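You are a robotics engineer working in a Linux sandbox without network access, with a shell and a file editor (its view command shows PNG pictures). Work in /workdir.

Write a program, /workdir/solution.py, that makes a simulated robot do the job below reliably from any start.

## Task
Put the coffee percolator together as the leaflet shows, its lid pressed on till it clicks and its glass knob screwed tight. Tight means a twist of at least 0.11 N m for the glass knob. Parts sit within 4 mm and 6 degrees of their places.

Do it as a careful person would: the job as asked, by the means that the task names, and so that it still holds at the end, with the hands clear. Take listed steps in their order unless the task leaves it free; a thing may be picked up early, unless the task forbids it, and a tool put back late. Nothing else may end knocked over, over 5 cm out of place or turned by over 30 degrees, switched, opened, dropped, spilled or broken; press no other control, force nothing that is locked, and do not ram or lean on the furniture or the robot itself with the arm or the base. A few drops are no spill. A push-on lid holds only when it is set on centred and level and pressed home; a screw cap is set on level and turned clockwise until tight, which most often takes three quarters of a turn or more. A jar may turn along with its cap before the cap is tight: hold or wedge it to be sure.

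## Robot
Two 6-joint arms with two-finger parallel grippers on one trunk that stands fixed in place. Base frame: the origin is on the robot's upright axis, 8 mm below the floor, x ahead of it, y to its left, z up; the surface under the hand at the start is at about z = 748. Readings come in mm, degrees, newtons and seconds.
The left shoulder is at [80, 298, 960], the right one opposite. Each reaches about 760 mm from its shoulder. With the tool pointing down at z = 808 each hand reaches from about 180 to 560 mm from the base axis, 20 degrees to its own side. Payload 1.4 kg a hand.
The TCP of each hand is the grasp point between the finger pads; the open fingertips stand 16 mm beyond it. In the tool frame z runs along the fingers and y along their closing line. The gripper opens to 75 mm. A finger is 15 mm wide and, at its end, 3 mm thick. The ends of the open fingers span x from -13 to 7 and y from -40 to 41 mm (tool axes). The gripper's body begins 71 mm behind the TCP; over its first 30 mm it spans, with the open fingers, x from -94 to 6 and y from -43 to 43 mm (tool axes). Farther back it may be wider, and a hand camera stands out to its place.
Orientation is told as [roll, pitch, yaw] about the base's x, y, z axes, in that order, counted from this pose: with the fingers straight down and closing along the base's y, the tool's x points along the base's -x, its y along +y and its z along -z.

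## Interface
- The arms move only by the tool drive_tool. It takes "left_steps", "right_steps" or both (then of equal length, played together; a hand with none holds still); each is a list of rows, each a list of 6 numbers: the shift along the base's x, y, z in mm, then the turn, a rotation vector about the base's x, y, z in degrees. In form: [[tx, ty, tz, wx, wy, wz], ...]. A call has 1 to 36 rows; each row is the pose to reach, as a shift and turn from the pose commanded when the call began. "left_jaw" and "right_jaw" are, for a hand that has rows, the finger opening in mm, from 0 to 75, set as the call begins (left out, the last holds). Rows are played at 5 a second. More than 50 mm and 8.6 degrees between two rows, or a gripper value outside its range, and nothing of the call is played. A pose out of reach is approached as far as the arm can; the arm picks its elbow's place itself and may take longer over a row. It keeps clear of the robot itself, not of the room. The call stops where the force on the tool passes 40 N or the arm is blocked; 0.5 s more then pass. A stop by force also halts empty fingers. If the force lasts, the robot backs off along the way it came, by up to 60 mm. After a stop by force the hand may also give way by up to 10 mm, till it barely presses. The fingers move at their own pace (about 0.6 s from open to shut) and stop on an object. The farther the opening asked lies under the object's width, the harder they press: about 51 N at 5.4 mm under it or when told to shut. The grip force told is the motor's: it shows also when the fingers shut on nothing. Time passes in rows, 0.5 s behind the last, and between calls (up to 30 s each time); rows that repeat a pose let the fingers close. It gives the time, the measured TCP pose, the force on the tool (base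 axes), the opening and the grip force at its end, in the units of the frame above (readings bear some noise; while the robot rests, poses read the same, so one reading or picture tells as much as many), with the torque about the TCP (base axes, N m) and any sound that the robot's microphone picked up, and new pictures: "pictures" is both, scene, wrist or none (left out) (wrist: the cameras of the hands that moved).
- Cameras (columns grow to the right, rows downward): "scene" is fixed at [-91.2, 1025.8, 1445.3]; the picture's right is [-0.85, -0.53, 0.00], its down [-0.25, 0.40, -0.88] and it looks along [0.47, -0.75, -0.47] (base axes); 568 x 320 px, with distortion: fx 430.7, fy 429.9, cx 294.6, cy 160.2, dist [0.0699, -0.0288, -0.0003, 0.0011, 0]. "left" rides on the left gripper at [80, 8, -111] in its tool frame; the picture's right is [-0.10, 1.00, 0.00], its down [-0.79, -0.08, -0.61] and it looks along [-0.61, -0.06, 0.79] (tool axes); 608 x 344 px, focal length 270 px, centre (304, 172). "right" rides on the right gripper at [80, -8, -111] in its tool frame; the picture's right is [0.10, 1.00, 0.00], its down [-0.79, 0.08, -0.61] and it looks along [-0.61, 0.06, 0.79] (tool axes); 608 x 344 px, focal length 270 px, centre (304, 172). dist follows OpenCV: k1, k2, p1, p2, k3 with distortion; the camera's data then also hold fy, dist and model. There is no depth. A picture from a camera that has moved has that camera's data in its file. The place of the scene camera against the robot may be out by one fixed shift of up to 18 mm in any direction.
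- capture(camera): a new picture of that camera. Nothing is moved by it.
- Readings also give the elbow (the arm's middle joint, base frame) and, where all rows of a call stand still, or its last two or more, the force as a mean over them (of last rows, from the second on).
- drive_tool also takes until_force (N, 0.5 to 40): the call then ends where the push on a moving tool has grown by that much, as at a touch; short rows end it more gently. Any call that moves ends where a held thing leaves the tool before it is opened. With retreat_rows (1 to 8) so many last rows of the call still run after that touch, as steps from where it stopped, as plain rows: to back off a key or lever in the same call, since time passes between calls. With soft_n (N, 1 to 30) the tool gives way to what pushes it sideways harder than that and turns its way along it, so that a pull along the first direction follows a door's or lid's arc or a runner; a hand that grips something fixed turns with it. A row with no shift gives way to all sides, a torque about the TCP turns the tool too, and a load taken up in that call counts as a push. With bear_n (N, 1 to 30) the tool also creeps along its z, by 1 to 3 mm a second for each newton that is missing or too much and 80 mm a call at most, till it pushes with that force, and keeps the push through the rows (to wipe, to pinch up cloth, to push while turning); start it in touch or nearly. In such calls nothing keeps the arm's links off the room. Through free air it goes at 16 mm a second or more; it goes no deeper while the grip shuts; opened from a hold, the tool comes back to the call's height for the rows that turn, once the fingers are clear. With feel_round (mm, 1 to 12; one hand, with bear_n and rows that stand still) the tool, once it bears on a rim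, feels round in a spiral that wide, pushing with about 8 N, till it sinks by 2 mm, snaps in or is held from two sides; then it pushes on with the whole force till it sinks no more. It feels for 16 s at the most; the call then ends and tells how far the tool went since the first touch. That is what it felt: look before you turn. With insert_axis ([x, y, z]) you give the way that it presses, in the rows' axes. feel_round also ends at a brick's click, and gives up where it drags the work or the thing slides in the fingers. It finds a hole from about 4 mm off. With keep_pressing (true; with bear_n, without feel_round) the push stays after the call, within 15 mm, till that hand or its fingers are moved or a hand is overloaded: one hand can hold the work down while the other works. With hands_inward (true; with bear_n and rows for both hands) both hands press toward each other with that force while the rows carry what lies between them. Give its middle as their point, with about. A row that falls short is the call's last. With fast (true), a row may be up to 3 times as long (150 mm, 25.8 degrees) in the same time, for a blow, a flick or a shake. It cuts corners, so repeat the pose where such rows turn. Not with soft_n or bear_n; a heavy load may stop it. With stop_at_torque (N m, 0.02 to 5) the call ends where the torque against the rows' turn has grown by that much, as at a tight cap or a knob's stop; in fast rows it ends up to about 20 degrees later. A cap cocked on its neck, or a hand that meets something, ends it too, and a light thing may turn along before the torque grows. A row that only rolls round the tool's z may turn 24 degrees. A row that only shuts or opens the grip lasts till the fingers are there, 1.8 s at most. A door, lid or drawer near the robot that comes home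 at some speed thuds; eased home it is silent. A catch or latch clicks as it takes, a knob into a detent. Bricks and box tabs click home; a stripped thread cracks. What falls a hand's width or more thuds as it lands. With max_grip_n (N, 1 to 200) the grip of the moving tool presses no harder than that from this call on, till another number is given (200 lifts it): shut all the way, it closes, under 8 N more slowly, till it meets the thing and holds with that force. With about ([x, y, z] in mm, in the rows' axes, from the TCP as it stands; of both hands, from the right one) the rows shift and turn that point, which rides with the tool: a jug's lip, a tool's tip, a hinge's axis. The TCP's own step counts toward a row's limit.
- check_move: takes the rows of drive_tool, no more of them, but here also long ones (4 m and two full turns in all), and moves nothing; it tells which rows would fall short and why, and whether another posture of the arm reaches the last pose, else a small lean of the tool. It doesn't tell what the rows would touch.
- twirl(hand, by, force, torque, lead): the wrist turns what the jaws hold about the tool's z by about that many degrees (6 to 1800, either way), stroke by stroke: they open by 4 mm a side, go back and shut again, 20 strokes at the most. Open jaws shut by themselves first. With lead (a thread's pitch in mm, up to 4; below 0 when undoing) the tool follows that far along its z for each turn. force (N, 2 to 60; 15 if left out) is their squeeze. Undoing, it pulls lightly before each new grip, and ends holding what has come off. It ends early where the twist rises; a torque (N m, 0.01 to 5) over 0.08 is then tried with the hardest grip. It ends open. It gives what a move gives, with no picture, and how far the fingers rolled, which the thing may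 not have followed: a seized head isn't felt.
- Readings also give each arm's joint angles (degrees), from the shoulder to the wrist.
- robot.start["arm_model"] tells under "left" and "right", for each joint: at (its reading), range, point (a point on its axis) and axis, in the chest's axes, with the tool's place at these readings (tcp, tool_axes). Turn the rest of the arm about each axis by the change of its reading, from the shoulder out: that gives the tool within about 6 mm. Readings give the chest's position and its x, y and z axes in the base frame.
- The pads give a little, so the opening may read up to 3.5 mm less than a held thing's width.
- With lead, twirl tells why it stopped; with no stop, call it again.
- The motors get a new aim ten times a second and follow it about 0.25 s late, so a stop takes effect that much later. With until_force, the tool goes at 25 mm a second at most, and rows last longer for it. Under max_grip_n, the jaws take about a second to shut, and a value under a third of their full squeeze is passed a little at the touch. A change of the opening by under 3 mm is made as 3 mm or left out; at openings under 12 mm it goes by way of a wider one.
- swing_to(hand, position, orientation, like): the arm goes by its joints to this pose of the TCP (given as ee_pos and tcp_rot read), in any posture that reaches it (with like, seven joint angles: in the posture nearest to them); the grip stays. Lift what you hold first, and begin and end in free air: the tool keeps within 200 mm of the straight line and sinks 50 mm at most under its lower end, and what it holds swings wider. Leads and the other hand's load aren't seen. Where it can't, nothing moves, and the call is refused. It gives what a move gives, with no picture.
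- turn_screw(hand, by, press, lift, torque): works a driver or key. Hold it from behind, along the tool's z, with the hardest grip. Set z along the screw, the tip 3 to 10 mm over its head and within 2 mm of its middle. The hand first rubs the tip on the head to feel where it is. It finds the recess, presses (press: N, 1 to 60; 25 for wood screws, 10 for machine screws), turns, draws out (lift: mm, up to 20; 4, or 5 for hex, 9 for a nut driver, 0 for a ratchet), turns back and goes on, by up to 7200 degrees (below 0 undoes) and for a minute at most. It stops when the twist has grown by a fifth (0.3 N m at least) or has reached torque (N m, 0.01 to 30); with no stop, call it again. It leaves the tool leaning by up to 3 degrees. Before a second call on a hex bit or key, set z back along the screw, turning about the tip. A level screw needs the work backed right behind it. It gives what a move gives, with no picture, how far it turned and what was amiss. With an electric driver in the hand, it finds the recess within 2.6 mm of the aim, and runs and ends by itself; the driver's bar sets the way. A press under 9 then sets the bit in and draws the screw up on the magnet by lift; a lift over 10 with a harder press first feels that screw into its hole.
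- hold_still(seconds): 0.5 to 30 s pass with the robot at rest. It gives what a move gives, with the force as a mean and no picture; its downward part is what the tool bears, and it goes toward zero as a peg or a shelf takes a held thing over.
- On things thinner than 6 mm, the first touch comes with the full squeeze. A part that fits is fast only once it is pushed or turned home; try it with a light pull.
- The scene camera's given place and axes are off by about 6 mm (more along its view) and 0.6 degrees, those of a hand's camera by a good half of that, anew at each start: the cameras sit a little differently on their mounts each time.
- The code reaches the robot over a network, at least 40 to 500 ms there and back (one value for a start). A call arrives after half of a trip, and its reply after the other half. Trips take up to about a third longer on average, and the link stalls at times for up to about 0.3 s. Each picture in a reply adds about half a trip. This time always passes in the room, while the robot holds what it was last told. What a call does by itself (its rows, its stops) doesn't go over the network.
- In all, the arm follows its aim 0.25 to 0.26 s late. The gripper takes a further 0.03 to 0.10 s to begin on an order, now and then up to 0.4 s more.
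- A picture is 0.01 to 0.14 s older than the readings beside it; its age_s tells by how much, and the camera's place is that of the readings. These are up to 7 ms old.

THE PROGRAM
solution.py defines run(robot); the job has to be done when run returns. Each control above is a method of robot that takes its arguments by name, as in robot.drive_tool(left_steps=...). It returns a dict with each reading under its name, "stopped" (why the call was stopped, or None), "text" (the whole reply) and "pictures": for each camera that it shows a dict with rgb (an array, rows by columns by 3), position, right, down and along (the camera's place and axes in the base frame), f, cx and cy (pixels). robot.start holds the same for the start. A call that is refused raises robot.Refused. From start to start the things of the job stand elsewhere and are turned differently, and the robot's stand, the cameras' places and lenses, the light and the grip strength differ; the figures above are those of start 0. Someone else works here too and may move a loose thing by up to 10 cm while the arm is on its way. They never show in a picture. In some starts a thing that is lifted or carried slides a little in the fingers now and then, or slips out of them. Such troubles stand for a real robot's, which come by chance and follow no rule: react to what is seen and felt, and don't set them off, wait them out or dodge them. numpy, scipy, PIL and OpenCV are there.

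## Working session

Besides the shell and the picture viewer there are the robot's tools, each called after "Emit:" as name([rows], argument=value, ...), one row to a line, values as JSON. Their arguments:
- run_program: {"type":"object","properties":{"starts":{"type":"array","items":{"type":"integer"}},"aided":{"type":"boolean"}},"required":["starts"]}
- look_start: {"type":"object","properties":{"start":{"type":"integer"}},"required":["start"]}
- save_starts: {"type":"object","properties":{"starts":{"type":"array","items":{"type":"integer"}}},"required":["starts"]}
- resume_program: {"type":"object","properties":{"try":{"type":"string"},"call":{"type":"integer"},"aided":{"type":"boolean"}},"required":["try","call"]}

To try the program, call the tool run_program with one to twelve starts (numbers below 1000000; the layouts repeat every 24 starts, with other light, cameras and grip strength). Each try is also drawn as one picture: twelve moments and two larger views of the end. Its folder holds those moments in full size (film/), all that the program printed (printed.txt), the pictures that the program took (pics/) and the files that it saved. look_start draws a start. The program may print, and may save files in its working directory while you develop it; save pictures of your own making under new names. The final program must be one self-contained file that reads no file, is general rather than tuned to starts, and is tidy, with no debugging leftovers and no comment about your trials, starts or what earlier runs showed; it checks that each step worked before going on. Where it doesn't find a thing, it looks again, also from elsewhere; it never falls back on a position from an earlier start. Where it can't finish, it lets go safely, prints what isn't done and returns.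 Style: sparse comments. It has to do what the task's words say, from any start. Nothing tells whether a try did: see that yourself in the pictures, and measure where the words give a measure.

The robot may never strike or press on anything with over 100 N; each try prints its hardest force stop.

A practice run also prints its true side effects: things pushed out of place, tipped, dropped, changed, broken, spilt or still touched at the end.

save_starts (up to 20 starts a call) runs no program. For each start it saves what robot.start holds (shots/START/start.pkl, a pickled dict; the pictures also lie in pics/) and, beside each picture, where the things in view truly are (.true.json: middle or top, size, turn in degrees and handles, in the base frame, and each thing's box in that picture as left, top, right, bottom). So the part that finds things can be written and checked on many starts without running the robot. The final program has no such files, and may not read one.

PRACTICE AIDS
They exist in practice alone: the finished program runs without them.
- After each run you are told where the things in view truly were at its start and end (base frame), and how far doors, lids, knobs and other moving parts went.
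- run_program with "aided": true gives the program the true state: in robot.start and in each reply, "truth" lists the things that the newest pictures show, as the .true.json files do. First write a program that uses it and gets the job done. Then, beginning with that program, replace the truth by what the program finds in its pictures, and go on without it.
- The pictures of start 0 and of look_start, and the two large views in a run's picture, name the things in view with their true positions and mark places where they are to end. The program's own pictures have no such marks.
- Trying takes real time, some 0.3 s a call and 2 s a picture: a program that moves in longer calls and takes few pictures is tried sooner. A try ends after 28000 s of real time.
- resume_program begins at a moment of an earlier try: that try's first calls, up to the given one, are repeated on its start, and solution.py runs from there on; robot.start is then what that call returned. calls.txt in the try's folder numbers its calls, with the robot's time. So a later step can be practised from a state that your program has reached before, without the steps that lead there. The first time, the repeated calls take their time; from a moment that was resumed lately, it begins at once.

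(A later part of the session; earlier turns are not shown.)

```bash
cd /workdir && cat build.sh && wc -l mod/*.py dev/*.py && cat mod/00_base.py mod/10_shapes.py
```

```text
cd /workdir; cat mod/*.py dev/head.py $1 > solution.py; python3 -m py_compile solution.py
  106 mod/00_base.py
  136 mod/10_shapes.py
  112 mod/20_kin.py
  150 mod/25_arm.py
  356 mod/30_see.py
  146 mod/40_scene.py
  249 mod/50_plan.py
  179 mod/60_job.py
   27 dev/detect_test.py
   59 dev/e0.py
   59 dev/e1.py
   25 dev/e2.py
   24 dev/e3.py
   24 dev/e4.py
   16 dev/e5.py
   50 dev/head.py
   26 dev/lag.py
   16 dev/layouts.py
   59 dev/lib.py
   17 dev/r15.py
   12 dev/sh.py
   12 dev/taps.py
   12 dev/x6.py
 1872 total
"""Assembles the coffee percolator with two arms, guided by the hand cameras.

Lengths are in mm, angles in degrees, poses are 4x4 matrices in the base frame.
"""
from dataclasses import dataclass, field
from functools import cached_property, lru_cache
from itertools import product
from operator import itemgetter

import cv2
import numpy as np
from scipy.spatial import cKDTree
from scipy.spatial.transform import Rotation

RAD = np.pi / 180
UP = np.array([0.0, 0.0, 1.0])
DOWNWARD = np.diag([-1.0, 1.0, -1.0, 1.0])
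norm = np.linalg.norm
first = itemgetter(0)


class Setback(Exception):
    """A step did not work out."""


# ---------------------------------------------------------------- geometry

def unit(v):
    return v / (norm(v, axis=-1, keepdims=True) + 1e-12)


def pose(shift=(0, 0, 0), turn=(0, 0, 0)):
    X = np.eye(4)
    X[:3, :3] = cv2.Rodrigues(np.array(turn, float) * RAD)[0]
    X[:3, 3] = shift
    return X


def motion(step):
    return pose(step[:3], step[3:])


def twist(X):
    return np.r_[X[:3, 3], Rotation.from_matrix(X[:3, :3]).as_rotvec(degrees=True)]


def inv(X):
    return np.linalg.inv(X)


def apply(X, points):
    return np.asarray(points) @ X[:3, :3].T + X[:3, 3]


def shifted(X, shift):
    return pose(shift) @ X


def skew(v):
    return np.array([[0, -v[2], v[1]], [v[2], 0, -v[0]], [-v[1], v[0], 0]])


def carry(source, target):
    """Maps a small motion given in one frame to the same motion in another."""
    X = inv(target) @ source
    M = np.zeros((6, 6))
    M[:3, :3] = M[3:, 3:] = X[:3, :3]
    M[:3, 3:] = skew(X[:3, 3]) @ X[:3, :3] * RAD
    return M


def tool_pose(place, heading, pitch):
    return pose(place, (0, 0, heading)) @ pose(turn=(0, -pitch, 0)) @ DOWNWARD


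def bearing(v):
    return np.arctan2(v[..., 1], v[..., 0]) / RAD


def direction(angle):
    angle = np.asarray(angle) * RAD
    return np.stack([np.cos(angle), np.sin(angle), 0 * angle], -1)


def tilt(X):
    return np.arccos(np.clip(X[2, 2], -1, 1)) / RAD


def distance(A, B):
    return max(norm(B[:3, 3] - A[:3, 3]), 5 * norm(twist(B @ inv(A))[3:]))


def between(A, B, share):
    X = pose(turn=twist(B @ inv(A))[3:] * share) @ A
    X[:3, 3] = A[:3, 3] + (B[:3, 3] - A[:3, 3]) * share
    return X


def grid(*axes):
    return np.stack(np.meshgrid(*axes, indexing="ij"), -1).reshape(-1, len(axes)).astype(float)


def span(reach, step):
    return np.arange(-reach, reach + step / 2, step)


# ---------------------------------------------------------------- the parts

BLUE, GOLD, RED, GREY, WIRE, TABLE = range(8, 14)
POT_HEIGHT = 150.0


@dataclass(eq=False)
class Shape:
    """A solid of revolution. Rims, walls, faces and brows (rims seen only in outline) index its (r, z) profile."""
    name: str
    profile: np.ndarray
    rims: tuple
    walls: tuple
    faces: tuple
    colour: int
    brows: tuple = ()

    def __post_init__(self):
        self.profile = np.array(self.profile, float)
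        self.radius, self.height = self.profile.max(0)

    def hides(self, points, eye):
        length = norm(eye - points, axis=1, keepdims=True)
        ray = (eye - points) / length
        r, z = self.profile.T
        dr, dz = (np.roll(self.profile, -1, 0) - self.profile).T
        dz = np.where(abs(dz) < 1e-3, 1e-3, dz)
        r0, r1 = r + dr / dz * (points[:, 2:] - z), dr / dz * ray[:, 2:]
        a = (ray[:, :2] ** 2).sum(1, keepdims=True) - r1 * r1
        b = (points[:, :2] * ray[:, :2]).sum(1, keepdims=True) - r0 * r1
        c = (points[:, :2] ** 2).sum(1, keepdims=True) - r0 * r0
        disc = b * b - a * c
        hidden = np.zeros(len(points), bool)
        for sign in (-1, 1):
            t = (-b + sign * np.sqrt(np.maximum(disc, 0))) / (a + 1e-12)
            s = (points[:, 2:] + t * ray[:, 2:] - z) / dz
            hidden |= ((disc > 0) & (t > 0.5) & (t < length) & (s >= 0) & (s <= 1)).any(1)
        return hidden

    def edges(self, eye, step):
        """Points and tangents of the edges that are seen from the eye."""
        points, tangents = [], []
        for i in self.rims + self.brows:
            r, z = self.profile[i]
            n = int(np.clip(2 * np.pi * r / step, 8, 160))
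            angle = bearing(eye) + (np.arange(n) + 0.5) * 360 / n
            if i in self.brows:
                facing = [dz * (direction(angle) @ eye - r) > dr * (eye[2] - z) for dr, dz in np.diff(self.profile[i - 1:i + 2], axis=0)]
                angle = angle[facing[0] != facing[1]]
            points.append(r * direction(angle) + z * UP)
            tangents.append(direction(angle + 90))
        away = norm(eye[:2]) + 1e-6
        for i in self.walls:
            (r, z), (dr, dz) = self.profile[i], self.profile[i + 1] - self.profile[i]
            cosine = (r + dr / dz * (eye[2] - z)) / away
            if abs(cosine) < 1:
                n = int(np.clip(np.hypot(dr, dz) * away / norm(eye) / step, 1, 40))
                s = (np.arange(n)[:, None] + 0.5) / n
                for sign in (-1, 1):
                    out = direction(bearing(eye) + sign * np.arccos(cosine) / RAD)
                    points.append((r + s * dr) * out + (z + s * dz) * UP)
                    tangents.append(np.tile(unit(dr * out + dz * UP), (n, 1)))
        points, tangents = np.vstack(points), np.vstack(tangents)
        seen = ~self.hides(points, eye)
        return points[seen], tangents[seen]

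    @cached_property
    def skin(self):
        spots = [self.profile[i] * (1 - s) + self.profile[i + 1] * s for i in self.faces for s in (0.3, 0.7)]
        return np.vstack([r * direction(np.arange(0, 360, 30) + 15 * k) + z * UP for k, (r, z) in enumerate(spots)])

    @cached_property
    def hull(self):
        return np.vstack([r * direction(np.arange(0, 360, 20)) + z * UP for r, z in self.profile])

    @lru_cache(maxsize=4000)
    def pattern(self, away, above):
        """Edges, coloured spots and surrounding table as seen from a camera at (away, 0, above)."""
        eye = np.array([away, 0.0, above])
        around = (self.radius + 8) * direction(np.arange(0, 360, 24))
        step = np.clip(self.radius / 5, 2, 10)
        return *self.edges(eye, step), self.skin[~self.hides(self.skin, eye)], around[~self.hides(around, eye)]


POT = Shape("pot", [(0, 0), (55, 0), (55, 146.7), (56, 146.7), (56, 150), (52.4, 150), (52.4, 90), (52.4, 3), (0, 3)],
            (1, 3, 4, 5), (1,), (1, 5), BLUE)
STEM = Shape("stem", [(0, 0), (34, 1), (22, 8), (3.9, 12), (3.9, 63), (7.2, 63), (7.2, 66), (3.9, 66), (3.9, 154.5),
                      (2, 157), (0, 157)], (1, 5, 6, 9), (3, 7, 8), (1, 2), GREY)
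SPRING = Shape("spring", [(5, 0), (7.3, 0), (7.3, 20), (5, 20)], (1, 2), (1,), (1, 2), WIRE)
BASKET = Shape("basket", [(4.5, 0), (45, 0), (45, 40), (43.7, 40), (43.7, 2), (7.5, 2), (7.5, 38.8), (4.5, 38.8)],
               (1, 2, 3, 6, 7), (1, 5), (3, 4), GREY)
FILTER = Shape("filter", [(8, 0), (38, 0), (38, 30.3), (39.5, 30.3), (39.5, 33), (36.5, 33), (36.5, 2), (10.8, 2),
                          (10.8, 33), (8, 33)], (1, 3, 4, 5, 7, 8), (1, 7), (1, 5, 6), GOLD)
PLATE = Shape("plate", [(4.3, 0), (46, 0), (46, 3), (11, 3), (11, 14), (4.3, 14)], (1, 2, 3, 4, 5), (3,), (2,), GREY)
LID = Shape("lid", [(51.5, 0), (51.5, 8), (57, 8), (57, 10.2), (22, 20.5), (13, 20.5), (13, 36), (11, 38), (8.7, 38.2), (8.7, 18)],
            (0, 3, 7, 8), (5,), (3,), BLUE)
CLOSED_POT = Shape("pot", [*POT.profile[:5], *(LID.profile[2:] + (0, 142)), (0, 160)], (1, 3, 6, 10, 11), (1, 8), (1, 6), BLUE)
RING = Shape("spring", [(5, 0), (7.3, 0), (7.3, 20), (5, 20)], (1, 2), (1,), (1, 2), WIRE)
BASKET = Shape("basket", [(4.5, 0), (45, 0), (45, 40), (43.7, 40), (43.7, 2), (7.5, 2), (7.5, 38.8), (4.5, 38.8)],
               (1, 2, 3, 6, 7), (1, 5), (3, 4), GREY)
FILTER = Shape("filter", [(8, 0), (38, 0), (38, 30.3), (39.5, 30.3), (39.5, 33), (36.5, 33), (36.5, 2), (10.8, 2),
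                          (10.8, 33), (8, 33)], (1, 3, 4, 5, 7, 8), (1, 7), (1, 5, 6), GOLD)
PLATE = Shape("plate", [(4.3, 0), (46, 0), (46, 3), (11, 3), (11, 14), (4.3, 14)], (1, 2, 3, 4, 5), (3,), (2,), GREY)
LID = Shape("lid", [(50, 0), (50, 10.3), (57, 10.3), (22, 23), (12.8, 23), (12.8, 38), (8.8, 38), (8.8, 20)],
            (2, 5, 6), (4,), (2,), BLUE)
RING = Shape("seal ring", [(14.6, 0), (21, 0), (21, 8), (14.6, 8)], (0, 1, 2, 3), (1,), (1, 2), RED)
KNOB = Shape("knob", [(0, 0), (20.4, 0.6), (20.5, 13.3), (19.6, 14), (19.4, 22.5), (16.5, 27.5), (9, 30.5), (0, 31)],
             (1, 2), (1, 3, 4, 5), (3, 4, 5), GREY, (4, 5, 6))
PARTS = (STEM, SPRING, BASKET, FILTER, PLATE, LID, RING, KNOB)


@dataclass(eq=False)
class Thing:
    """A part at a pose, with the pose expected of it and how far it may lie from that."""
    shape: Shape
    X: np.ndarray
    slack: tuple = (60, 60, 0.2, 0.1, 0.1, 1)
    on_table: bool = True
    pivot: float = 0.0

    def __post_init__(self):
        self.expected = self.X.copy()

    @property
    def spread(self):
        return carry(pose(self.pivot * UP), np.eye(4)) * self.slack

    @property
    def foot(self):
        return self.X[:3, 3]

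    @property
    def top(self):
        return apply(self.X, self.shape.height * UP)
```

```bash
cd /workdir && cat mod/20_kin.py mod/25_arm.py
```

```text
# ---------------------------------------------------------------- the arms' build

JOINT_POINTS = np.array([(60, 0, 919.1), (80, 0, 960), (80, 0, 1224), (325, 0, 1284), (325, 0, 1210), (325, 0, 1210)])
JOINT_AXES = np.array([(0, 0, 1), (0, 1, 0), (0, 1, 0), (0, 1, 0), (-1, 0, 0), (0, 0, -1)], float)
LINKS = [pose(step) for step in np.diff(np.vstack([JOINT_POINTS, (281, 0, 1043.7)]), axis=0)]
UPPER_ARM, FOREARM, FULL_STRETCH = 264.0, np.hypot(245, 60), 511.0
JOINT_LOW = np.array([-120, -60, -75, -140, -80, -112])
JOINT_HIGH = np.array([120, 112, 70, -5, 80, 112])

# A finger in the tool frame, y counted from its pad.
FINGER_EDGE = np.array([(6, 20.64, -45), (6, 14.4, -30), (6, 10.19, -20), (6, 6.18, -10), (6, 4.5, 0), (6, 1.83, 15),
                        (6, 0.67, 16), (6, -0.78, 16), (-5, -0.66, 16), (-13, -0.81, 7), (-27, -0.4, -11),
                        (-42, 0.68, -28)]) - (-0.8, 0, 3.2)
FINGER_PIECES = (np.vstack([FINGER_EDGE[3:11], (-27, 4, -14)]),
                 np.array([(6.8, -0.7, -13), (6.8, 6.2, -13), (-27, -0.4, -14), (-27, 4, -14), (6.8, 28, -59),
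                           (6.8, 0, -71), (6.8, 20, -71), (-55, 0, -43), (-55, 14, -58), (-55, 0, -71)]),
                 np.array([(-55, 0, -43), (-95, 0, -54), (-95, 6, -54), (-55, 14, -58), (-55, 14, -71), (-95, 0, -71),
                           (-55, 0, -71), (-95, 6, -71)]))
HAND_PIECES = (grid((-94, 6), (-44, 44), (-101, -70)), grid((-80, -8), (-36, 36), (-200, -101)))
CAMERA_PIECES = (np.array([(x, y, z) for x, z in ((104, -121), (88, -101), (68, -117), (84, -137)) for y in (-21, 21)]),
                 grid((-8, 80), (-14, 14), (-140, -120)))


def hand_pieces(opening):
    return [(piece + (0, opening / 2, 0)) * (1, sign, 1) for piece in FINGER_PIECES for sign in (-1, 1)] + list(HAND_PIECES)


def chain(side, q, errors=None):
    """The frames of the six joints and of the tool, each with a small error of its own if given."""
    X = pose(JOINT_POINTS[0] + (0, 300 * side, 0))
    frames = []
    for i in range(7):
        if errors is not None:
            X = X @ motion(errors[6 * i:6 * i + 6])
        frames.append(X)
        if i < 6:
            X = X @ pose(turn=JOINT_AXES[i] * q[i]) @ LINKS[i]
        if i == 5:
            X = X @ DOWNWARD
    return frames


def solve_joints(side, X):
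    """Joint angles of the ideal arm for tool poses, and how far these stretch it."""
    wrist = X[..., :3, 3] - 44 * X[..., :3, 0] - 166.3 * X[..., :3, 2] - (60, 300 * side, 960)
    q1 = bearing(wrist)
    R = X[..., :3, :3] @ DOWNWARD[:3, :3]
    out, across = (np.einsum("...i,...ij->...j", direction(q1 + turn), R) for turn in (0, 90))
    lean = np.arctan2(out[..., 2], R[..., 2, 2])
    q5 = np.arcsin(np.clip(across[..., 2], -1, 1))
    q6 = -np.arctan2(across[..., 0], across[..., 1])
    r, z = norm(wrist[..., :2], axis=-1) - 20 + 74 * np.sin(lean), wrist[..., 2] + 74 * np.cos(lean)
    stretch = np.hypot(r, z)
    q2 = np.arctan2(r, z) - np.arccos(np.clip((stretch ** 2 + UPPER_ARM ** 2 - FOREARM ** 2) / (2 * stretch * UPPER_ARM), -1, 1))
    q3 = np.arccos(np.clip((stretch ** 2 - UPPER_ARM ** 2 - FOREARM ** 2) / (2 * UPPER_ARM * FOREARM), -1, 1)) - np.arctan2(245, 60)
    return np.stack([q1 * RAD, q2, q3, lean - q2 - q3, q5, q6], -1) / RAD, stretch


def link_error_weights():
    """Inverse covariance of the link errors. Most lies in the wrist, and leaves the TCP right at one posture."""
    sigma = np.tile([0.6, 0.6, 0.6, 0.3, 0.2, 0.2], (7, 1))
    sigma[3, 4], sigma[4, 3], sigma[5, 5], sigma[6, 1], sigma[0, 4] = 2.5, 1.5, 2.0, 2.5, 0.4
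    frames = chain(0, [0, 26, 4, -30, 0, 0])
    spread = np.eye(42)
    for i in (3, 4, 5):
        spread[:3, 6 * i + 3:6 * i + 6] = -carry(frames[i], pose(frames[6][:3, 3]))[:3, 3:]
    spread *= sigma.ravel()
    return inv(spread @ spread.T)


LINK_ERROR_WEIGHTS = link_error_weights()


def camera_pose(picture):
    X = pose(picture["position"])
    X[:3, :3] = Rotation.from_matrix(np.array([picture[k] for k in ("right", "down", "along")]).T).as_matrix()
    return X


class Limb:
    """What is known of one arm's true build."""

    def __init__(self, name, start):
        self.name = name
        self.side = 1 if name == "left" else -1
        self.root = np.array([60.0, 300.0 * self.side, 0.0])
        self.errors = np.zeros(42)
        self.mount = self.told_mount = inv(self.read_pose(start)) @ camera_pose(start["pictures"][name])
        self.table_tint = None

    def read_pose(self, reply):
        X = pose(reply[self.name + "_ee_pos"])
        X[:3, :3] = Rotation.from_euler("xyz", reply[self.name + "_tcp_rot"], degrees=True).as_matrix()
        return X @ DOWNWARD

    def read_joints(self, reply):
        return solve_joints(self.side, self.read_pose(reply))[0]

    def tool_at(self, q):
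        return chain(self.side, q, self.errors)[6]

    def joints_for(self, X):
        """The joint readings at which the tool truly is at X, or None."""
        ideal = X
        for _ in range(6):
            q, stretch = solve_joints(self.side, ideal)
            ideal = X @ inv(self.tool_at(q)) @ chain(self.side, q)[6]
        if 170 < stretch < FULL_STRETCH + 3 and (q > JOINT_LOW - 1).all() and (q < JOINT_HIGH + 1).all():
            return q
        return None


# ---------------------------------------------------------------- moving

# How far an aim must lead each joint to overcome its friction, turning backward and forward.
FRICTION = np.array([(0.4, 1.8, 1.3, 1.15, 0.95, 0.8), (0.4, 1.45, 0.6, 1.2, 0.95, 0.7)])
STIFFNESS = np.array([80, 80, 80, 15, 10, 10]) * 1000 * RAD
TAP_FLOOR = np.array([(0.8, 2.6, 1.6, 2.0, 1.7, 1.3), (0.8, 2.1, 0.9, 1.8, 1.7, 1.3)])
TAP_SCATTER = np.array([0.1, 0.1, 0.25, 0.08, 0.06, 0.1])
TAP_GAIN = 0.5
JOINTS = np.arange(6)


class Body:
    """The robot, with its newest readings."""

    def __init__(self, robot):
        self.robot, self.reply = robot, robot.start

    def call(self, control, **arguments):
        try:
            self.reply = {**self.reply, **getattr(self.robot, control)(**arguments)}
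        except self.robot.Refused as refusal:
            raise Setback(f"a move was refused ({refusal})") from refusal
        called(control, self.reply)  # DEV
        return self.reply


class Arm(Limb):
    def __init__(self, name, body):
        super().__init__(name, body.reply)
        self.body = body
        self.aim = None
        self.friction, self.tap_floor = FRICTION.copy(), TAP_FLOOR.copy()

    @property
    def q(self):
        return self.read_joints(self.body.reply)

    @property
    def tool(self):
        return self.tool_at(self.q)

    @property
    def opening(self):
        return self.body.reply[self.name + "_opening"]

    def levers(self, q, point):
        """The motion of a point that rides with the tool, for a degree of each joint."""
        frames = chain(self.side, q, self.errors)
        at = pose(apply(frames[6], point))
        return np.array([carry(frame, at)[:, 3:] @ axis for frame, axis in zip(frames, JOINT_AXES)]).T

    def lead_for(self, q, point, wrench):
        """How far the aims must lead the joints for the tool to exert this force (N) and torque (N mm)."""
        levers = self.levers(q, point) / [[RAD], [RAD], [RAD], [1], [1], [1]]
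        return levers[:len(wrench)].T @ wrench / STIFFNESS

    def loading(self, q):
        """The shoulder's friction grows as the arm reaches out."""
        frames = chain(0, np.r_[0, q[1:]])
        return np.where(JOINTS == 1, (frames[5][0, 3] + frames[6][0, 3] - 80) / 880, 1)

    def rest(self):
        """Makes the present pose the commanded one."""
        reply = self.body.reply
        self.body.call("swing_to", hand=self.name, position=reply[self.name + "_ee_pos"],
                       orientation=reply[self.name + "_tcp_rot"], like=reply[self.name + "_joint angles"])
        self.aim = self.read_pose(reply)

    def play(self, aims, jaw=None, **options):
        if self.aim is None:
            self.rest()
        if jaw is not None:
            options[self.name + "_jaw"] = float(np.clip(jaw, 0, 75))
        for first in range(0, len(aims), 36):
            poses = [chain(self.side, q)[6] for q in aims[first:first + 36]]
            rows = [[*(X[:3, 3] - self.aim[:3, 3]), *twist(X @ inv(self.aim))[3:]] for X in poses]
            reply = self.body.call("drive_tool", fast=True, **{self.name + "_steps": rows}, **options)
            self.aim = poses[-1]
            if reply["stopped"] or "approached as far" in reply["text"]:
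                self.aim = None
                raise Setback(reply["stopped"] or "a pose was out of reach")

    def led(self, track):
        """Aims that make the joints run through the track in spite of their friction, and their last directions."""
        steps = np.diff(np.vstack([self.q, track]), axis=0)
        way = np.tanh(steps / (abs(steps).max(1, keepdims=True) + 1e-6) / 0.03)
        lead = way * np.where(way > 0, self.friction[1], self.friction[0]) * [self.loading(q) for q in track]
        return list(track + lead), way[-1] * (abs(steps[-3:].sum(0)) > 0.8)

    def follow(self, track, jaw=None, push=None, free=True, **options):
        aims, way = self.led(track)
        aims += [aims[-1], aims[-1], track[-1]]
        if push is not None:
            aims = [q + self.lead_for(q, *push) for q in aims]
        self.play(aims, jaw, **options)
        if free and push is None:
            log('move', self.name, track, way, self.friction.copy(), self.q)  # DEV
            self.friction[(way > 0).astype(int), JOINTS] += 0.25 * ((track[-1] - self.q) * way).clip(-0.6, 0.6)

    def track(self, goals, step):
        """Joint readings along straight lines through the goals."""
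        track, start = [], self.tool
        for goal in goals:
            turn = norm(twist(goal @ inv(start))[3:])
            count = int(max(norm(goal[:3, 3] - start[:3, 3]), 6 * turn) / step) + 1
            shares = np.arange(1, count + 1) / count
            if goal is goals[-1]:
                shares = np.r_[shares[:-1], 1 - 0.3 / count, 1]
            track += [self.joints_for(between(start, goal, share)) for share in shares]
            start = goal
        if track[-1] is None:
            raise Setback("a pose is out of reach")
        return np.array([q for q in track if q is not None])

    def move(self, *goals, step=40, **options):
        self.follow(self.track(goals, step), **options)

    def nudge(self, goal, point, allowed, push=None):
        """Taps the fewest and finest joints until the point is where it would be with the tool at the goal."""
        allowed = np.array(allowed, float)
        self.tap_floor += 0.2 * (TAP_FLOOR - self.tap_floor)
        for _ in range(12):
            q, tool = self.q, self.tool
            error = np.r_[apply(goal, point) - apply(tool, point), twist(goal @ inv(tool))[3:]] / allowed
            if abs(error).max() < 1:
                return True
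            levers = self.levers(q, point) / allowed[:, None]
            plans = []
            for used in list(product((0, 1), repeat=6))[1:]:
                turn = np.linalg.solve((levers * used).T @ (levers * used) + 0.02 * np.eye(6), (levers * used).T @ error)
                left = abs(levers @ turn - error)
                scatter = norm(levers * used * (TAP_SCATTER + 0.2 * abs(turn)))
                plans.append((scatter + norm(left) ** 2 + 30 * max(left.max() - 0.75, 0), turn))
            turn = min(plans, key=lambda plan: plan[0])[1]
            turn *= min(1, 1.8 / abs(turn).max())
            way, floors = np.sign(turn), ((turn > 0).astype(int), JOINTS)
            base = q if push is None else q + self.lead_for(q, *push)
            self.play([base + way * self.tap_floor[floors] * self.loading(q) + turn / TAP_GAIN, base + turn])
            went = (self.q - q) * way
            log('tap', self.name, turn, self.tap_floor[floors].copy(), went, error * allowed)  # DEV
            self.tap_floor[floors] += abs(way) * np.where(went < 0.06, 0.25, (abs(turn) - went).clip(-0.3, 0.3))
            self.tap_floor = np.minimum(self.tap_floor, TAP_FLOOR + 1.3)
        return False

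    def grip(self, opening, force=200):
        if self.aim is None:
            self.rest()
        self.play([solve_joints(self.side, self.aim)[0]] * 3, opening, max_grip_n=force)
```

```bash
cd /workdir && cat mod/30_see.py
```

```text
# ---------------------------------------------------------------- seeing

def ramp(x, low, high):
    return np.clip((x - low) / (high - low), 0, 1)


@dataclass(eq=False)
class Station:
    """Where a picture was taken from: joint readings, a correction of the tool's pose, and how large that may be."""
    arm: Limb
    q: np.ndarray
    fix: np.ndarray = field(default_factory=lambda: np.zeros(6))
    slack: tuple = (0.5, 0.5, 0.5, 0.1, 0.1, 0.1)

    def frames(self):
        return chain(self.arm.side, self.q, self.arm.errors)

    def camera(self):
        return self.frames()[6] @ motion(self.fix) @ self.arm.mount


class View:
    """A hand camera's picture."""

    def __init__(self, reply, arm, other):
        picture = reply["pictures"][arm.name]
        self.rgb, self.f = picture["rgb"], picture["f"]
        self.centre = np.array([picture["cx"], picture["cy"]]) - 0.5
        self.arm, self.opening = arm, reply[arm.name + "_opening"]
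        self.station = Station(arm, solve_joints(arm.side, camera_pose(picture) @ inv(arm.told_mount))[0])
        self.other = Station(other, other.read_joints(reply))
        self.other_opening = reply[other.name + "_opening"]
        rgb = self.rgb.astype("f4")
        grey = rgb.mean(2, keepdims=True)
        self.image = cv2.GaussianBlur(2 * rgb - grey, (0, 0), 0.5)
        self.light = cv2.GaussianBlur(grey, (0, 0), 3) + 20
        self.update()

    def update(self):
        self.X = self.station.camera()
        blocked = np.zeros(self.rgb.shape[:2], "u1")
        beside = inv(self.X) @ self.other.frames()[6]
        pieces = [apply(inv(self.arm.mount), piece) for piece in hand_pieces(self.opening)[:-1]]
        pieces += [apply(beside, piece) for piece in hand_pieces(self.other_opening) + list(CAMERA_PIECES)]
        for piece in pieces:
            if piece[:, 2].min() > 5:
                cv2.fillConvexPoly(blocked, cv2.convexHull(self.project(piece).round().astype("i4")), 1)
        blocked[[0, -1]] = blocked[:, [0, -1]] = 1
        self.clear = cv2.dilate(blocked, np.ones((7, 7), "u1")) == 0

    @property
    def tool(self):
        return self.X @ inv(self.arm.mount)

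    def shift(self, by):
        """Takes the picture to have been made that far from where the readings say, and only roughly there."""
        self.station.fix[:3] += by @ self.tool[:3, :3]
        self.station.slack = (5, 5, 5, 0.3, 0.3, 0.3)
        self.update()

    def project(self, points):
        return self.centre + self.f * points[..., :2] / np.maximum(points[..., 2:], 1)

    def pixels(self, points):
        return self.project(apply(inv(self.X), points))

    def index(self, uv):
        rows, columns = self.clear.shape
        return np.clip(uv[..., 1] + 0.5, 0, rows - 1).astype(int), np.clip(uv[..., 0] + 0.5, 0, columns - 1).astype(int)

    def without(self, things):
        """The clear pixels that none of these things covers."""
        covered = np.zeros(self.clear.shape, "u1")
        for thing in things:
            rings = apply(inv(self.X) @ thing.X, thing.shape.hull).reshape(-1, 18, 3)
            for pair in np.concatenate([rings[:-1], rings[1:]], 1):
                if pair[:, 2].min() > 5:
                    cv2.fillConvexPoly(covered, cv2.convexHull(self.project(pair).round().astype("i4")), 1)
        return self.clear & (cv2.dilate(covered, np.ones((5, 5), "u1")) == 0)

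    def tint(self):
        """Warmth, greenness and brightness."""
        r, g, b = np.log(cv2.GaussianBlur(self.rgb.astype("f4"), (0, 0), 0.9) + 6).transpose(2, 0, 1)
        return np.dstack([r - b, g - (r + b) / 2, (r + g + b) / 3])

    @cached_property
    def layers(self):
        """Edge strength in eight directions, then how well each of the parts' colours fits."""
        smooth = cv2.GaussianBlur(self.image, (0, 0), 0.6)
        gx, gy = (cv2.Sobel(smooth, -1, *order, scale=1 / 8) / self.light[..., None] for order in ((1, 0), (0, 1)))
        xx, yy, xy = (cv2.GaussianBlur(p.mean(2), (0, 0), 0.7) for p in (gx * gx, gy * gy, gx * gy))
        total = xx + yy + 0.014 ** 2
        edges = [np.maximum(((xx - yy) * np.cos(a) + 2 * xy * np.sin(a)) / total, 0) ** 2 for a in np.arange(8) * np.pi / 4]
        edges = [e - cv2.blur(e, (21, 21)) for e in edges]
        return (np.array(edges + self.colours()) * 127).astype("i1")

    def colours(self):
        warm, green, bright = cv2.split(self.tint() - self.arm.table_tint)
        rough = np.sqrt(cv2.GaussianBlur((bright - cv2.GaussianBlur(bright, (0, 0), 3)) ** 2, (0, 0), 1.5))
        blue = ramp(-warm, 0.2, 0.4) * ramp(-green, 0.03, 0.06)
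        gold = ramp(warm, 0.15, 0.3) * ramp(green, 0.01, 0.05)
        red = ramp(warm, 0.1, 0.3) * ramp(-green, 0.06, 0.14)
        grey = ramp(-warm, 0.03, 0.08) * ramp(warm, -0.32, -0.24) * ramp(bright, -1.3, -0.9)
        wire = ramp(-abs(warm + 0.05), -0.2, -0.12) * ramp(rough, 0.02, 0.06) * ramp(bright, -1.1, -0.7)
        table = ramp(-abs(warm - 0.01), -0.075, -0.045) * ramp(-abs(green), -0.03, -0.018) * ramp(bright, -0.7, -0.5)
        return [blue, gold, red, grey, wire, table * ramp(-rough, -0.08, -0.04)]

    def on_plane(self, height):
        """Where each pixel's ray meets a level plane."""
        rows, columns = self.clear.shape
        uv = grid(np.arange(rows), np.arange(columns))[:, ::-1]
        rays = np.c_[(uv - self.centre) / self.f, np.ones(len(uv))] @ self.X[:3, :3].T
        reach = (height - self.X[2, 3]) / np.minimum(rays[:, 2:], -1e-3)
        return (self.X[:3, 3] + rays * reach).reshape(rows, columns, 3)

    def match(self, Z, points, tangents, sigma, contrast=0.04):
        """Ties model edges, placed by Z in the camera's frame, to the nearest edges of the picture."""
        x = apply(Z, points)
        uv = self.project(x)
        along = unit(self.project(apply(Z, points + 0.1 * tangents)) - uv)
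        normal = along[:, ::-1] * (1, -1)
        offsets = span(round(12 * sigma) / 4 + 0.75, 0.25)
        lines = uv[:, None] + normal[:, None] * offsets[:, None]
        values = sum(cv2.remap(self.image, (lines + along[:, None] * k).astype("f4"), None, cv2.INTER_LINEAR,
                               borderMode=cv2.BORDER_REPLICATE) for k in (-1.5, -0.5, 0.5, 1.5)) / 4
        slope = norm(values[:, 4:] - values[:, :-4], axis=2) / 3 ** 0.5 / self.light[self.index(uv)][:, None]
        before, middle, after, offsets = slope[:, :-2], slope[:, 1:-1], slope[:, 2:], offsets[3:-3]
        merit = (middle > before) * (middle >= after) * middle ** 2 / (middle ** 2 + contrast ** 2)
        merit *= np.exp(-0.5 * (offsets / sigma) ** 2)
        best = np.arange(len(uv)), merit.argmax(1)
        bend = np.minimum(before[best] - 2 * middle[best] + after[best], -1e-6)
        gap = offsets[best[1]] + np.clip(0.125 * (before[best] - after[best]) / bend, -0.2, 0.2)
        pull = np.c_[normal, -(normal * x[:, :2]).sum(1) / x[:, 2]] * (self.f / x[:, 2:]) @ Z[:3, :3]
        J = np.c_[pull, np.cross(points, pull) * RAD]
        weight = merit[best] / (1 + merit[best].sum() / 30) / max(sigma, 0.8) ** 2
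        return Sighting(self.station, Z, J.T @ (J * weight[:, None]), J.T @ (weight * gap), merit[best].mean(), len(uv))

    def shows(self, thing, points, others):
        Z = inv(self.X) @ thing.X
        x = apply(Z, points)
        seen = self.clear[self.index(self.project(x))] & (x[:, 2] > 20)
        for other in others:
            if other is not thing and seen.any():
                seen[seen] = ~other.shape.hides(apply(inv(other.X) @ thing.X, points[seen]), (inv(other.X) @ self.X)[:3, 3])
        return seen

    def outline(self, thing, others):
        eye = (inv(thing.X) @ self.X)[:3, 3]
        points, tangents = thing.shape.edges(eye, 2.5 * norm(eye - thing.shape.height * UP) / self.f)
        seen = self.shows(thing, points, others)
        return points[seen], tangents[seen], seen.mean()

    def sight(self, thing, sigma, others=()):
        points, tangents, share = self.outline(thing, others)
        if len(points) < 8:
            return None
        sighting = self.match(inv(self.X) @ thing.X, points, tangents, sigma)
        sighting.thing, sighting.share = thing, share
        return sighting

    def rater(self, thing, others):
        """A function that rates changes of the thing's pose by the edges and colour in the picture."""
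        Z = inv(self.X) @ thing.X
        points, tangents, _ = self.outline(thing, others)
        points, tangents = (a[::1 + len(points) // 160] for a in (points, tangents))
        slant = bearing(self.project(apply(Z, points + 0.1 * tangents)) - self.project(apply(Z, points)))
        skin = thing.shape.skin
        skin = skin[self.shows(thing, skin, others) & ~thing.shape.hides(skin, inv(Z)[:3, 3])]
        layer = np.r_[np.round(slant / 22.5 + 4).astype(int) % 8, np.full(len(skin), thing.shape.colour)]
        weights = np.r_[np.full(len(points), 1 / (len(points) + 20)), np.full(len(skin), 0.15 / (len(skin) + 5))]
        spots = np.c_[np.vstack([points, skin]), np.ones(len(layer))].astype("f4")

        def rate(changes):
            rows, columns = self.index(self.project(spots @ (Z @ changes)[:, :3].transpose(0, 2, 1).astype("f4")))
            return (self.layers[layer, rows, columns] * self.clear[rows, columns]) @ weights / 127
        return rate

    def votes(self, shape, places, clear):
        """For an upright shape at each place: sums and counts of its edges, its colour and table around it."""
        sums = np.zeros((2, 3, len(places)))
        into = inv(self.X).astype("f4")
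        middle = apply(into, places + shape.height / 2 * UP)
        margin = self.f * shape.radius / np.maximum(middle[:, 2:], 1)
        near = (middle[:, 2] > 50) & (norm(middle, axis=1) < 620) & (abs(self.project(middle) - self.centre) < self.centre + margin).all(1)
        eye = self.X[:3, 3] - places
        bins = (norm(eye[:, :2], axis=1) // 30) * 100 + np.clip(eye[:, 2] // 30, 0, 99)
        for key in np.unique(bins[near]):
            chosen = np.flatnonzero(near & (bins == key))
            points, tangents, skin, around = shape.pattern(key // 100 * 30 + 15, key % 100 * 30 + 15)
            facing = bearing(eye[chosen])
            axes = np.stack([direction(facing), direction(facing + 90), np.tile(UP, (len(chosen), 1))], 1) @ into[:3, :3].T
            origin = apply(into, places[chosen])[:, None]
            uv = self.project(origin + points @ axes)
            slant = bearing(self.project(origin + (points + 0.1 * tangents) @ axes) - uv)
            groups = ((uv, np.round(slant / 22.5 + 4).astype(int) % 8), (self.project(origin + skin @ axes), shape.colour),
                      (self.project(origin + around @ axes), TABLE))
            for k, (spots, layer) in enumerate(groups):
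                rows, columns = self.index(spots)
                seen = clear[rows, columns] / max(rows.shape[1], 1)
                sums[:, k, chosen] = (self.layers[layer, rows, columns] * seen).sum(1) / 127, seen.sum(1)
        return sums * np.minimum(330 / norm(middle, axis=1), 1) ** 2


@dataclass(eq=False)
class Sighting:
    """The normal equations of a thing's pose in one picture, about the pose Z."""
    station: Station
    Z: np.ndarray
    H: np.ndarray
    b: np.ndarray
    quality: float
    count: int
    thing: Thing = None
    share: float = 1.0
    misfit: float = 0.0


def adjust(sightings, table, arms=(), slack=1.0, doubt=np.inf):
    """One least-squares step for the things, the stations and the given arms. Returns the table's height."""
    things, stations = (list(dict.fromkeys(getattr(s, key) for s in sightings)) for key in ("thing", "station"))
    slots, size = {}, 1
    for block in things + stations + list(arms):
        width = 42 if block in arms else 6
        slots[block], size = np.arange(size, size + width), size + width
    H, b = np.zeros((size, size)), np.zeros(size)

    def add(where, J, weight, pull):
        H[np.ix_(where, where)] += J.T @ weight @ J
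        b[where] += J.T @ pull

    H[0, 0] = 1e-3 if arms else 1e9
    for thing in things:
        if thing.on_table:
            thing.expected[2, 3] = table
        weight = inv(thing.spread @ thing.spread.T)
        J = np.c_[np.eye(6), [0, 0, -thing.on_table, 0, 0, 0]]
        add(np.r_[slots[thing], 0], J, weight, weight @ twist(inv(thing.X) @ thing.expected))
    for station in stations:
        weight = np.diag((np.array(station.slack) * slack) ** -2)
        add(slots[station], np.eye(6), weight, -weight @ station.fix)
    for arm in arms:
        add(slots[arm], np.eye(42), LINK_ERROR_WEIGHTS, -LINK_ERROR_WEIGHTS @ arm.errors)
    frames = {station: station.frames() for station in stations}
    for s in sightings:
        station, links = s.station, frames[s.station]
        error = twist(inv(links[6] @ motion(station.fix) @ station.arm.mount @ s.Z) @ s.thing.X)
        pull = s.b - s.H @ error
        s.misfit = pull @ np.linalg.solve(s.H + 1e-3 * np.eye(6), pull) + norm(station.fix / station.slack / slack) ** 2
        where, J = [slots[s.thing], slots[station]], [np.eye(6), -carry(links[6], s.thing.X)]
        if station.arm in arms:
            where.append(slots[station.arm])
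            J += [-carry(link, s.thing.X) for link in links]
        trust = 1 / (1 + s.misfit / doubt)
        add(np.concatenate(where), np.hstack(J), s.H * trust, pull * trust)
    step = np.linalg.solve(H, b)
    for thing in things:
        thing.X = thing.X @ motion(step[slots[thing]])
    for station in stations:
        station.fix = station.fix + step[slots[station]]
    for arm in arms:
        arm.errors = arm.errors + step[slots[arm]]
    return table + step[0]


def fit(views, things, table, others=(), sigmas=(2, 1.5, 1, 0.8, 0.8), slack=1.0):
    """Draws the things onto their edges in the views."""
    sightings = []
    for sigma in sigmas:
        sightings = [s for view in views for thing in things if (s := view.sight(thing, sigma, [*things, *others]))]
        adjust(sightings, table, slack=slack)
        for view in views:
            view.X = view.station.camera()
    return sightings


def seek(views, thing, others=()):
    """Moves the thing to its best pose within its slack, by sampling ever closer round the best ones."""
    raters = [view.rater(thing, others) for view in views]
    random = np.random.default_rng(0)
    steps = random.normal(size=(3000, 6)) * random.uniform(0.2, 1.4, (3000, 1))
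    for spread in (0.3, 0.15, 0.08, 0):
        steps[:, 5] = 0
        moves = steps * thing.slack
        changes = np.tile(np.eye(4), (len(steps), 1, 1))
        changes[:, :3, :3] = Rotation.from_rotvec(moves[:, 3:], degrees=True).as_matrix()
        changes[:, :3, 3] = moves[:, :3] + thing.pivot * (UP - changes[:, :3, 2])
        scores = np.mean([rate(changes) for rate in raters], 0) - 0.008 * (steps ** 2).sum(1)
        best = steps[np.argsort(-scores)[:50]]
        steps = np.vstack([best, np.repeat(best, 24, 0) + spread * random.normal(size=(1200, 6)) * random.random((1200, 6))])
    thing.X = thing.X @ changes[scores.argmax()]


def quality(sightings, thing):
    own = [s for s in sightings if s.thing is thing]
    return sum(s.quality * s.count for s in own) / (sum(s.count for s in own) + 3)


def fit_mount(views):
    """Finds where a camera truly sits on its hand, from the outline of the fingers."""
    arm = views[0].arm
    given = inv(arm.mount)
    Z = given
    ends = list(zip(FINGER_EDGE[:-1], FINGER_EDGE[1:], (10, 8, 8, 6, 8, 1, 3, 8, 10, 14, 14)))
    points = np.vstack([a + (np.arange(n)[:, None] + 0.5) / n * (b - a) for a, b, n in ends])
    tangents = np.vstack([np.tile(unit(b - a), (n, 1)) for a, b, n in ends])
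    J = carry(np.eye(4), arm.mount)
    weight = J.T @ np.diag(np.array([3, 3, 3, 0.3, 0.3, 0.3]) ** -2.0) @ J
    for sigma in (10, 8, 6, 4, 3, 2, 2, 1.5, 1, 1, 0.8):
        found = [view.match(Z, (points + (0, view.opening / 2, 0)) * flip, tangents * flip, sigma, 0.2)
                 for view in views for flip in ((1, 1, 1), (1, -1, 1))]
        pull = sum(s.b for s in found) + weight @ twist(inv(Z) @ given)
        Z = Z @ motion(np.linalg.solve(sum(s.H for s in found) + weight, pull))
    arm.mount = inv(Z)


def fit_table_tint(views, table):
    """The commonest warm tint in the middle of the work area is the table's."""
    samples = []
    for view in views:
        inside = (abs(view.on_plane(table)[..., :2] - (480, 20)) < (190, 240)).all(2)
        samples.append(view.tint()[inside & view.clear])
    samples = np.vstack(samples)
    samples = samples[(samples[:, 0] > -0.05) & (samples[:, 2] > np.percentile(samples[:, 2], 90) - 0.5)]
    tint = np.median(samples, 0)
    for width in (0.1, 0.05, 0.03):
        tint = np.median(samples[abs(samples[:, 0] - tint[0]) < width], 0)
    views[0].arm.table_tint = tint


def likeness(views, shape, places, others=()):
    """How well an upright shape at each of the places fits the views, from 0 to about 1."""
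    sums, counts = sum(view.votes(shape, places, view.without(others)) for view in views)
    edges, colour, around = np.maximum(sums, 0) / (counts + 0.15)
    return 2 * edges * (0.05 + 0.95 * colour) * (0.3 + 0.7 * around)


def likely_places(views, shape, places):
    """Those places at which at least one view, and a fair share of all, shows the shape's colour."""
    hits, seen = np.zeros((2, len(places)))
    for view in views:
        at = view.index(view.pixels(places + shape.skin.mean(0)))
        size = int(shape.radius * 1.3) | 1
        hits += view.clear[at] & (cv2.blur(view.layers[shape.colour].astype("u1"), (size, size))[at] > 15)
        seen += view.clear[at]
    return places[hits > 0.3 * seen]


def peaks(places, scores, count, apart):
    found = []
    scores = scores.copy()
    while len(found) < count and len(scores) and scores.max() > 0:
        found.append(places[scores.argmax()])
        scores[norm(places - found[-1], axis=1) < apart] = 0
    return found
```

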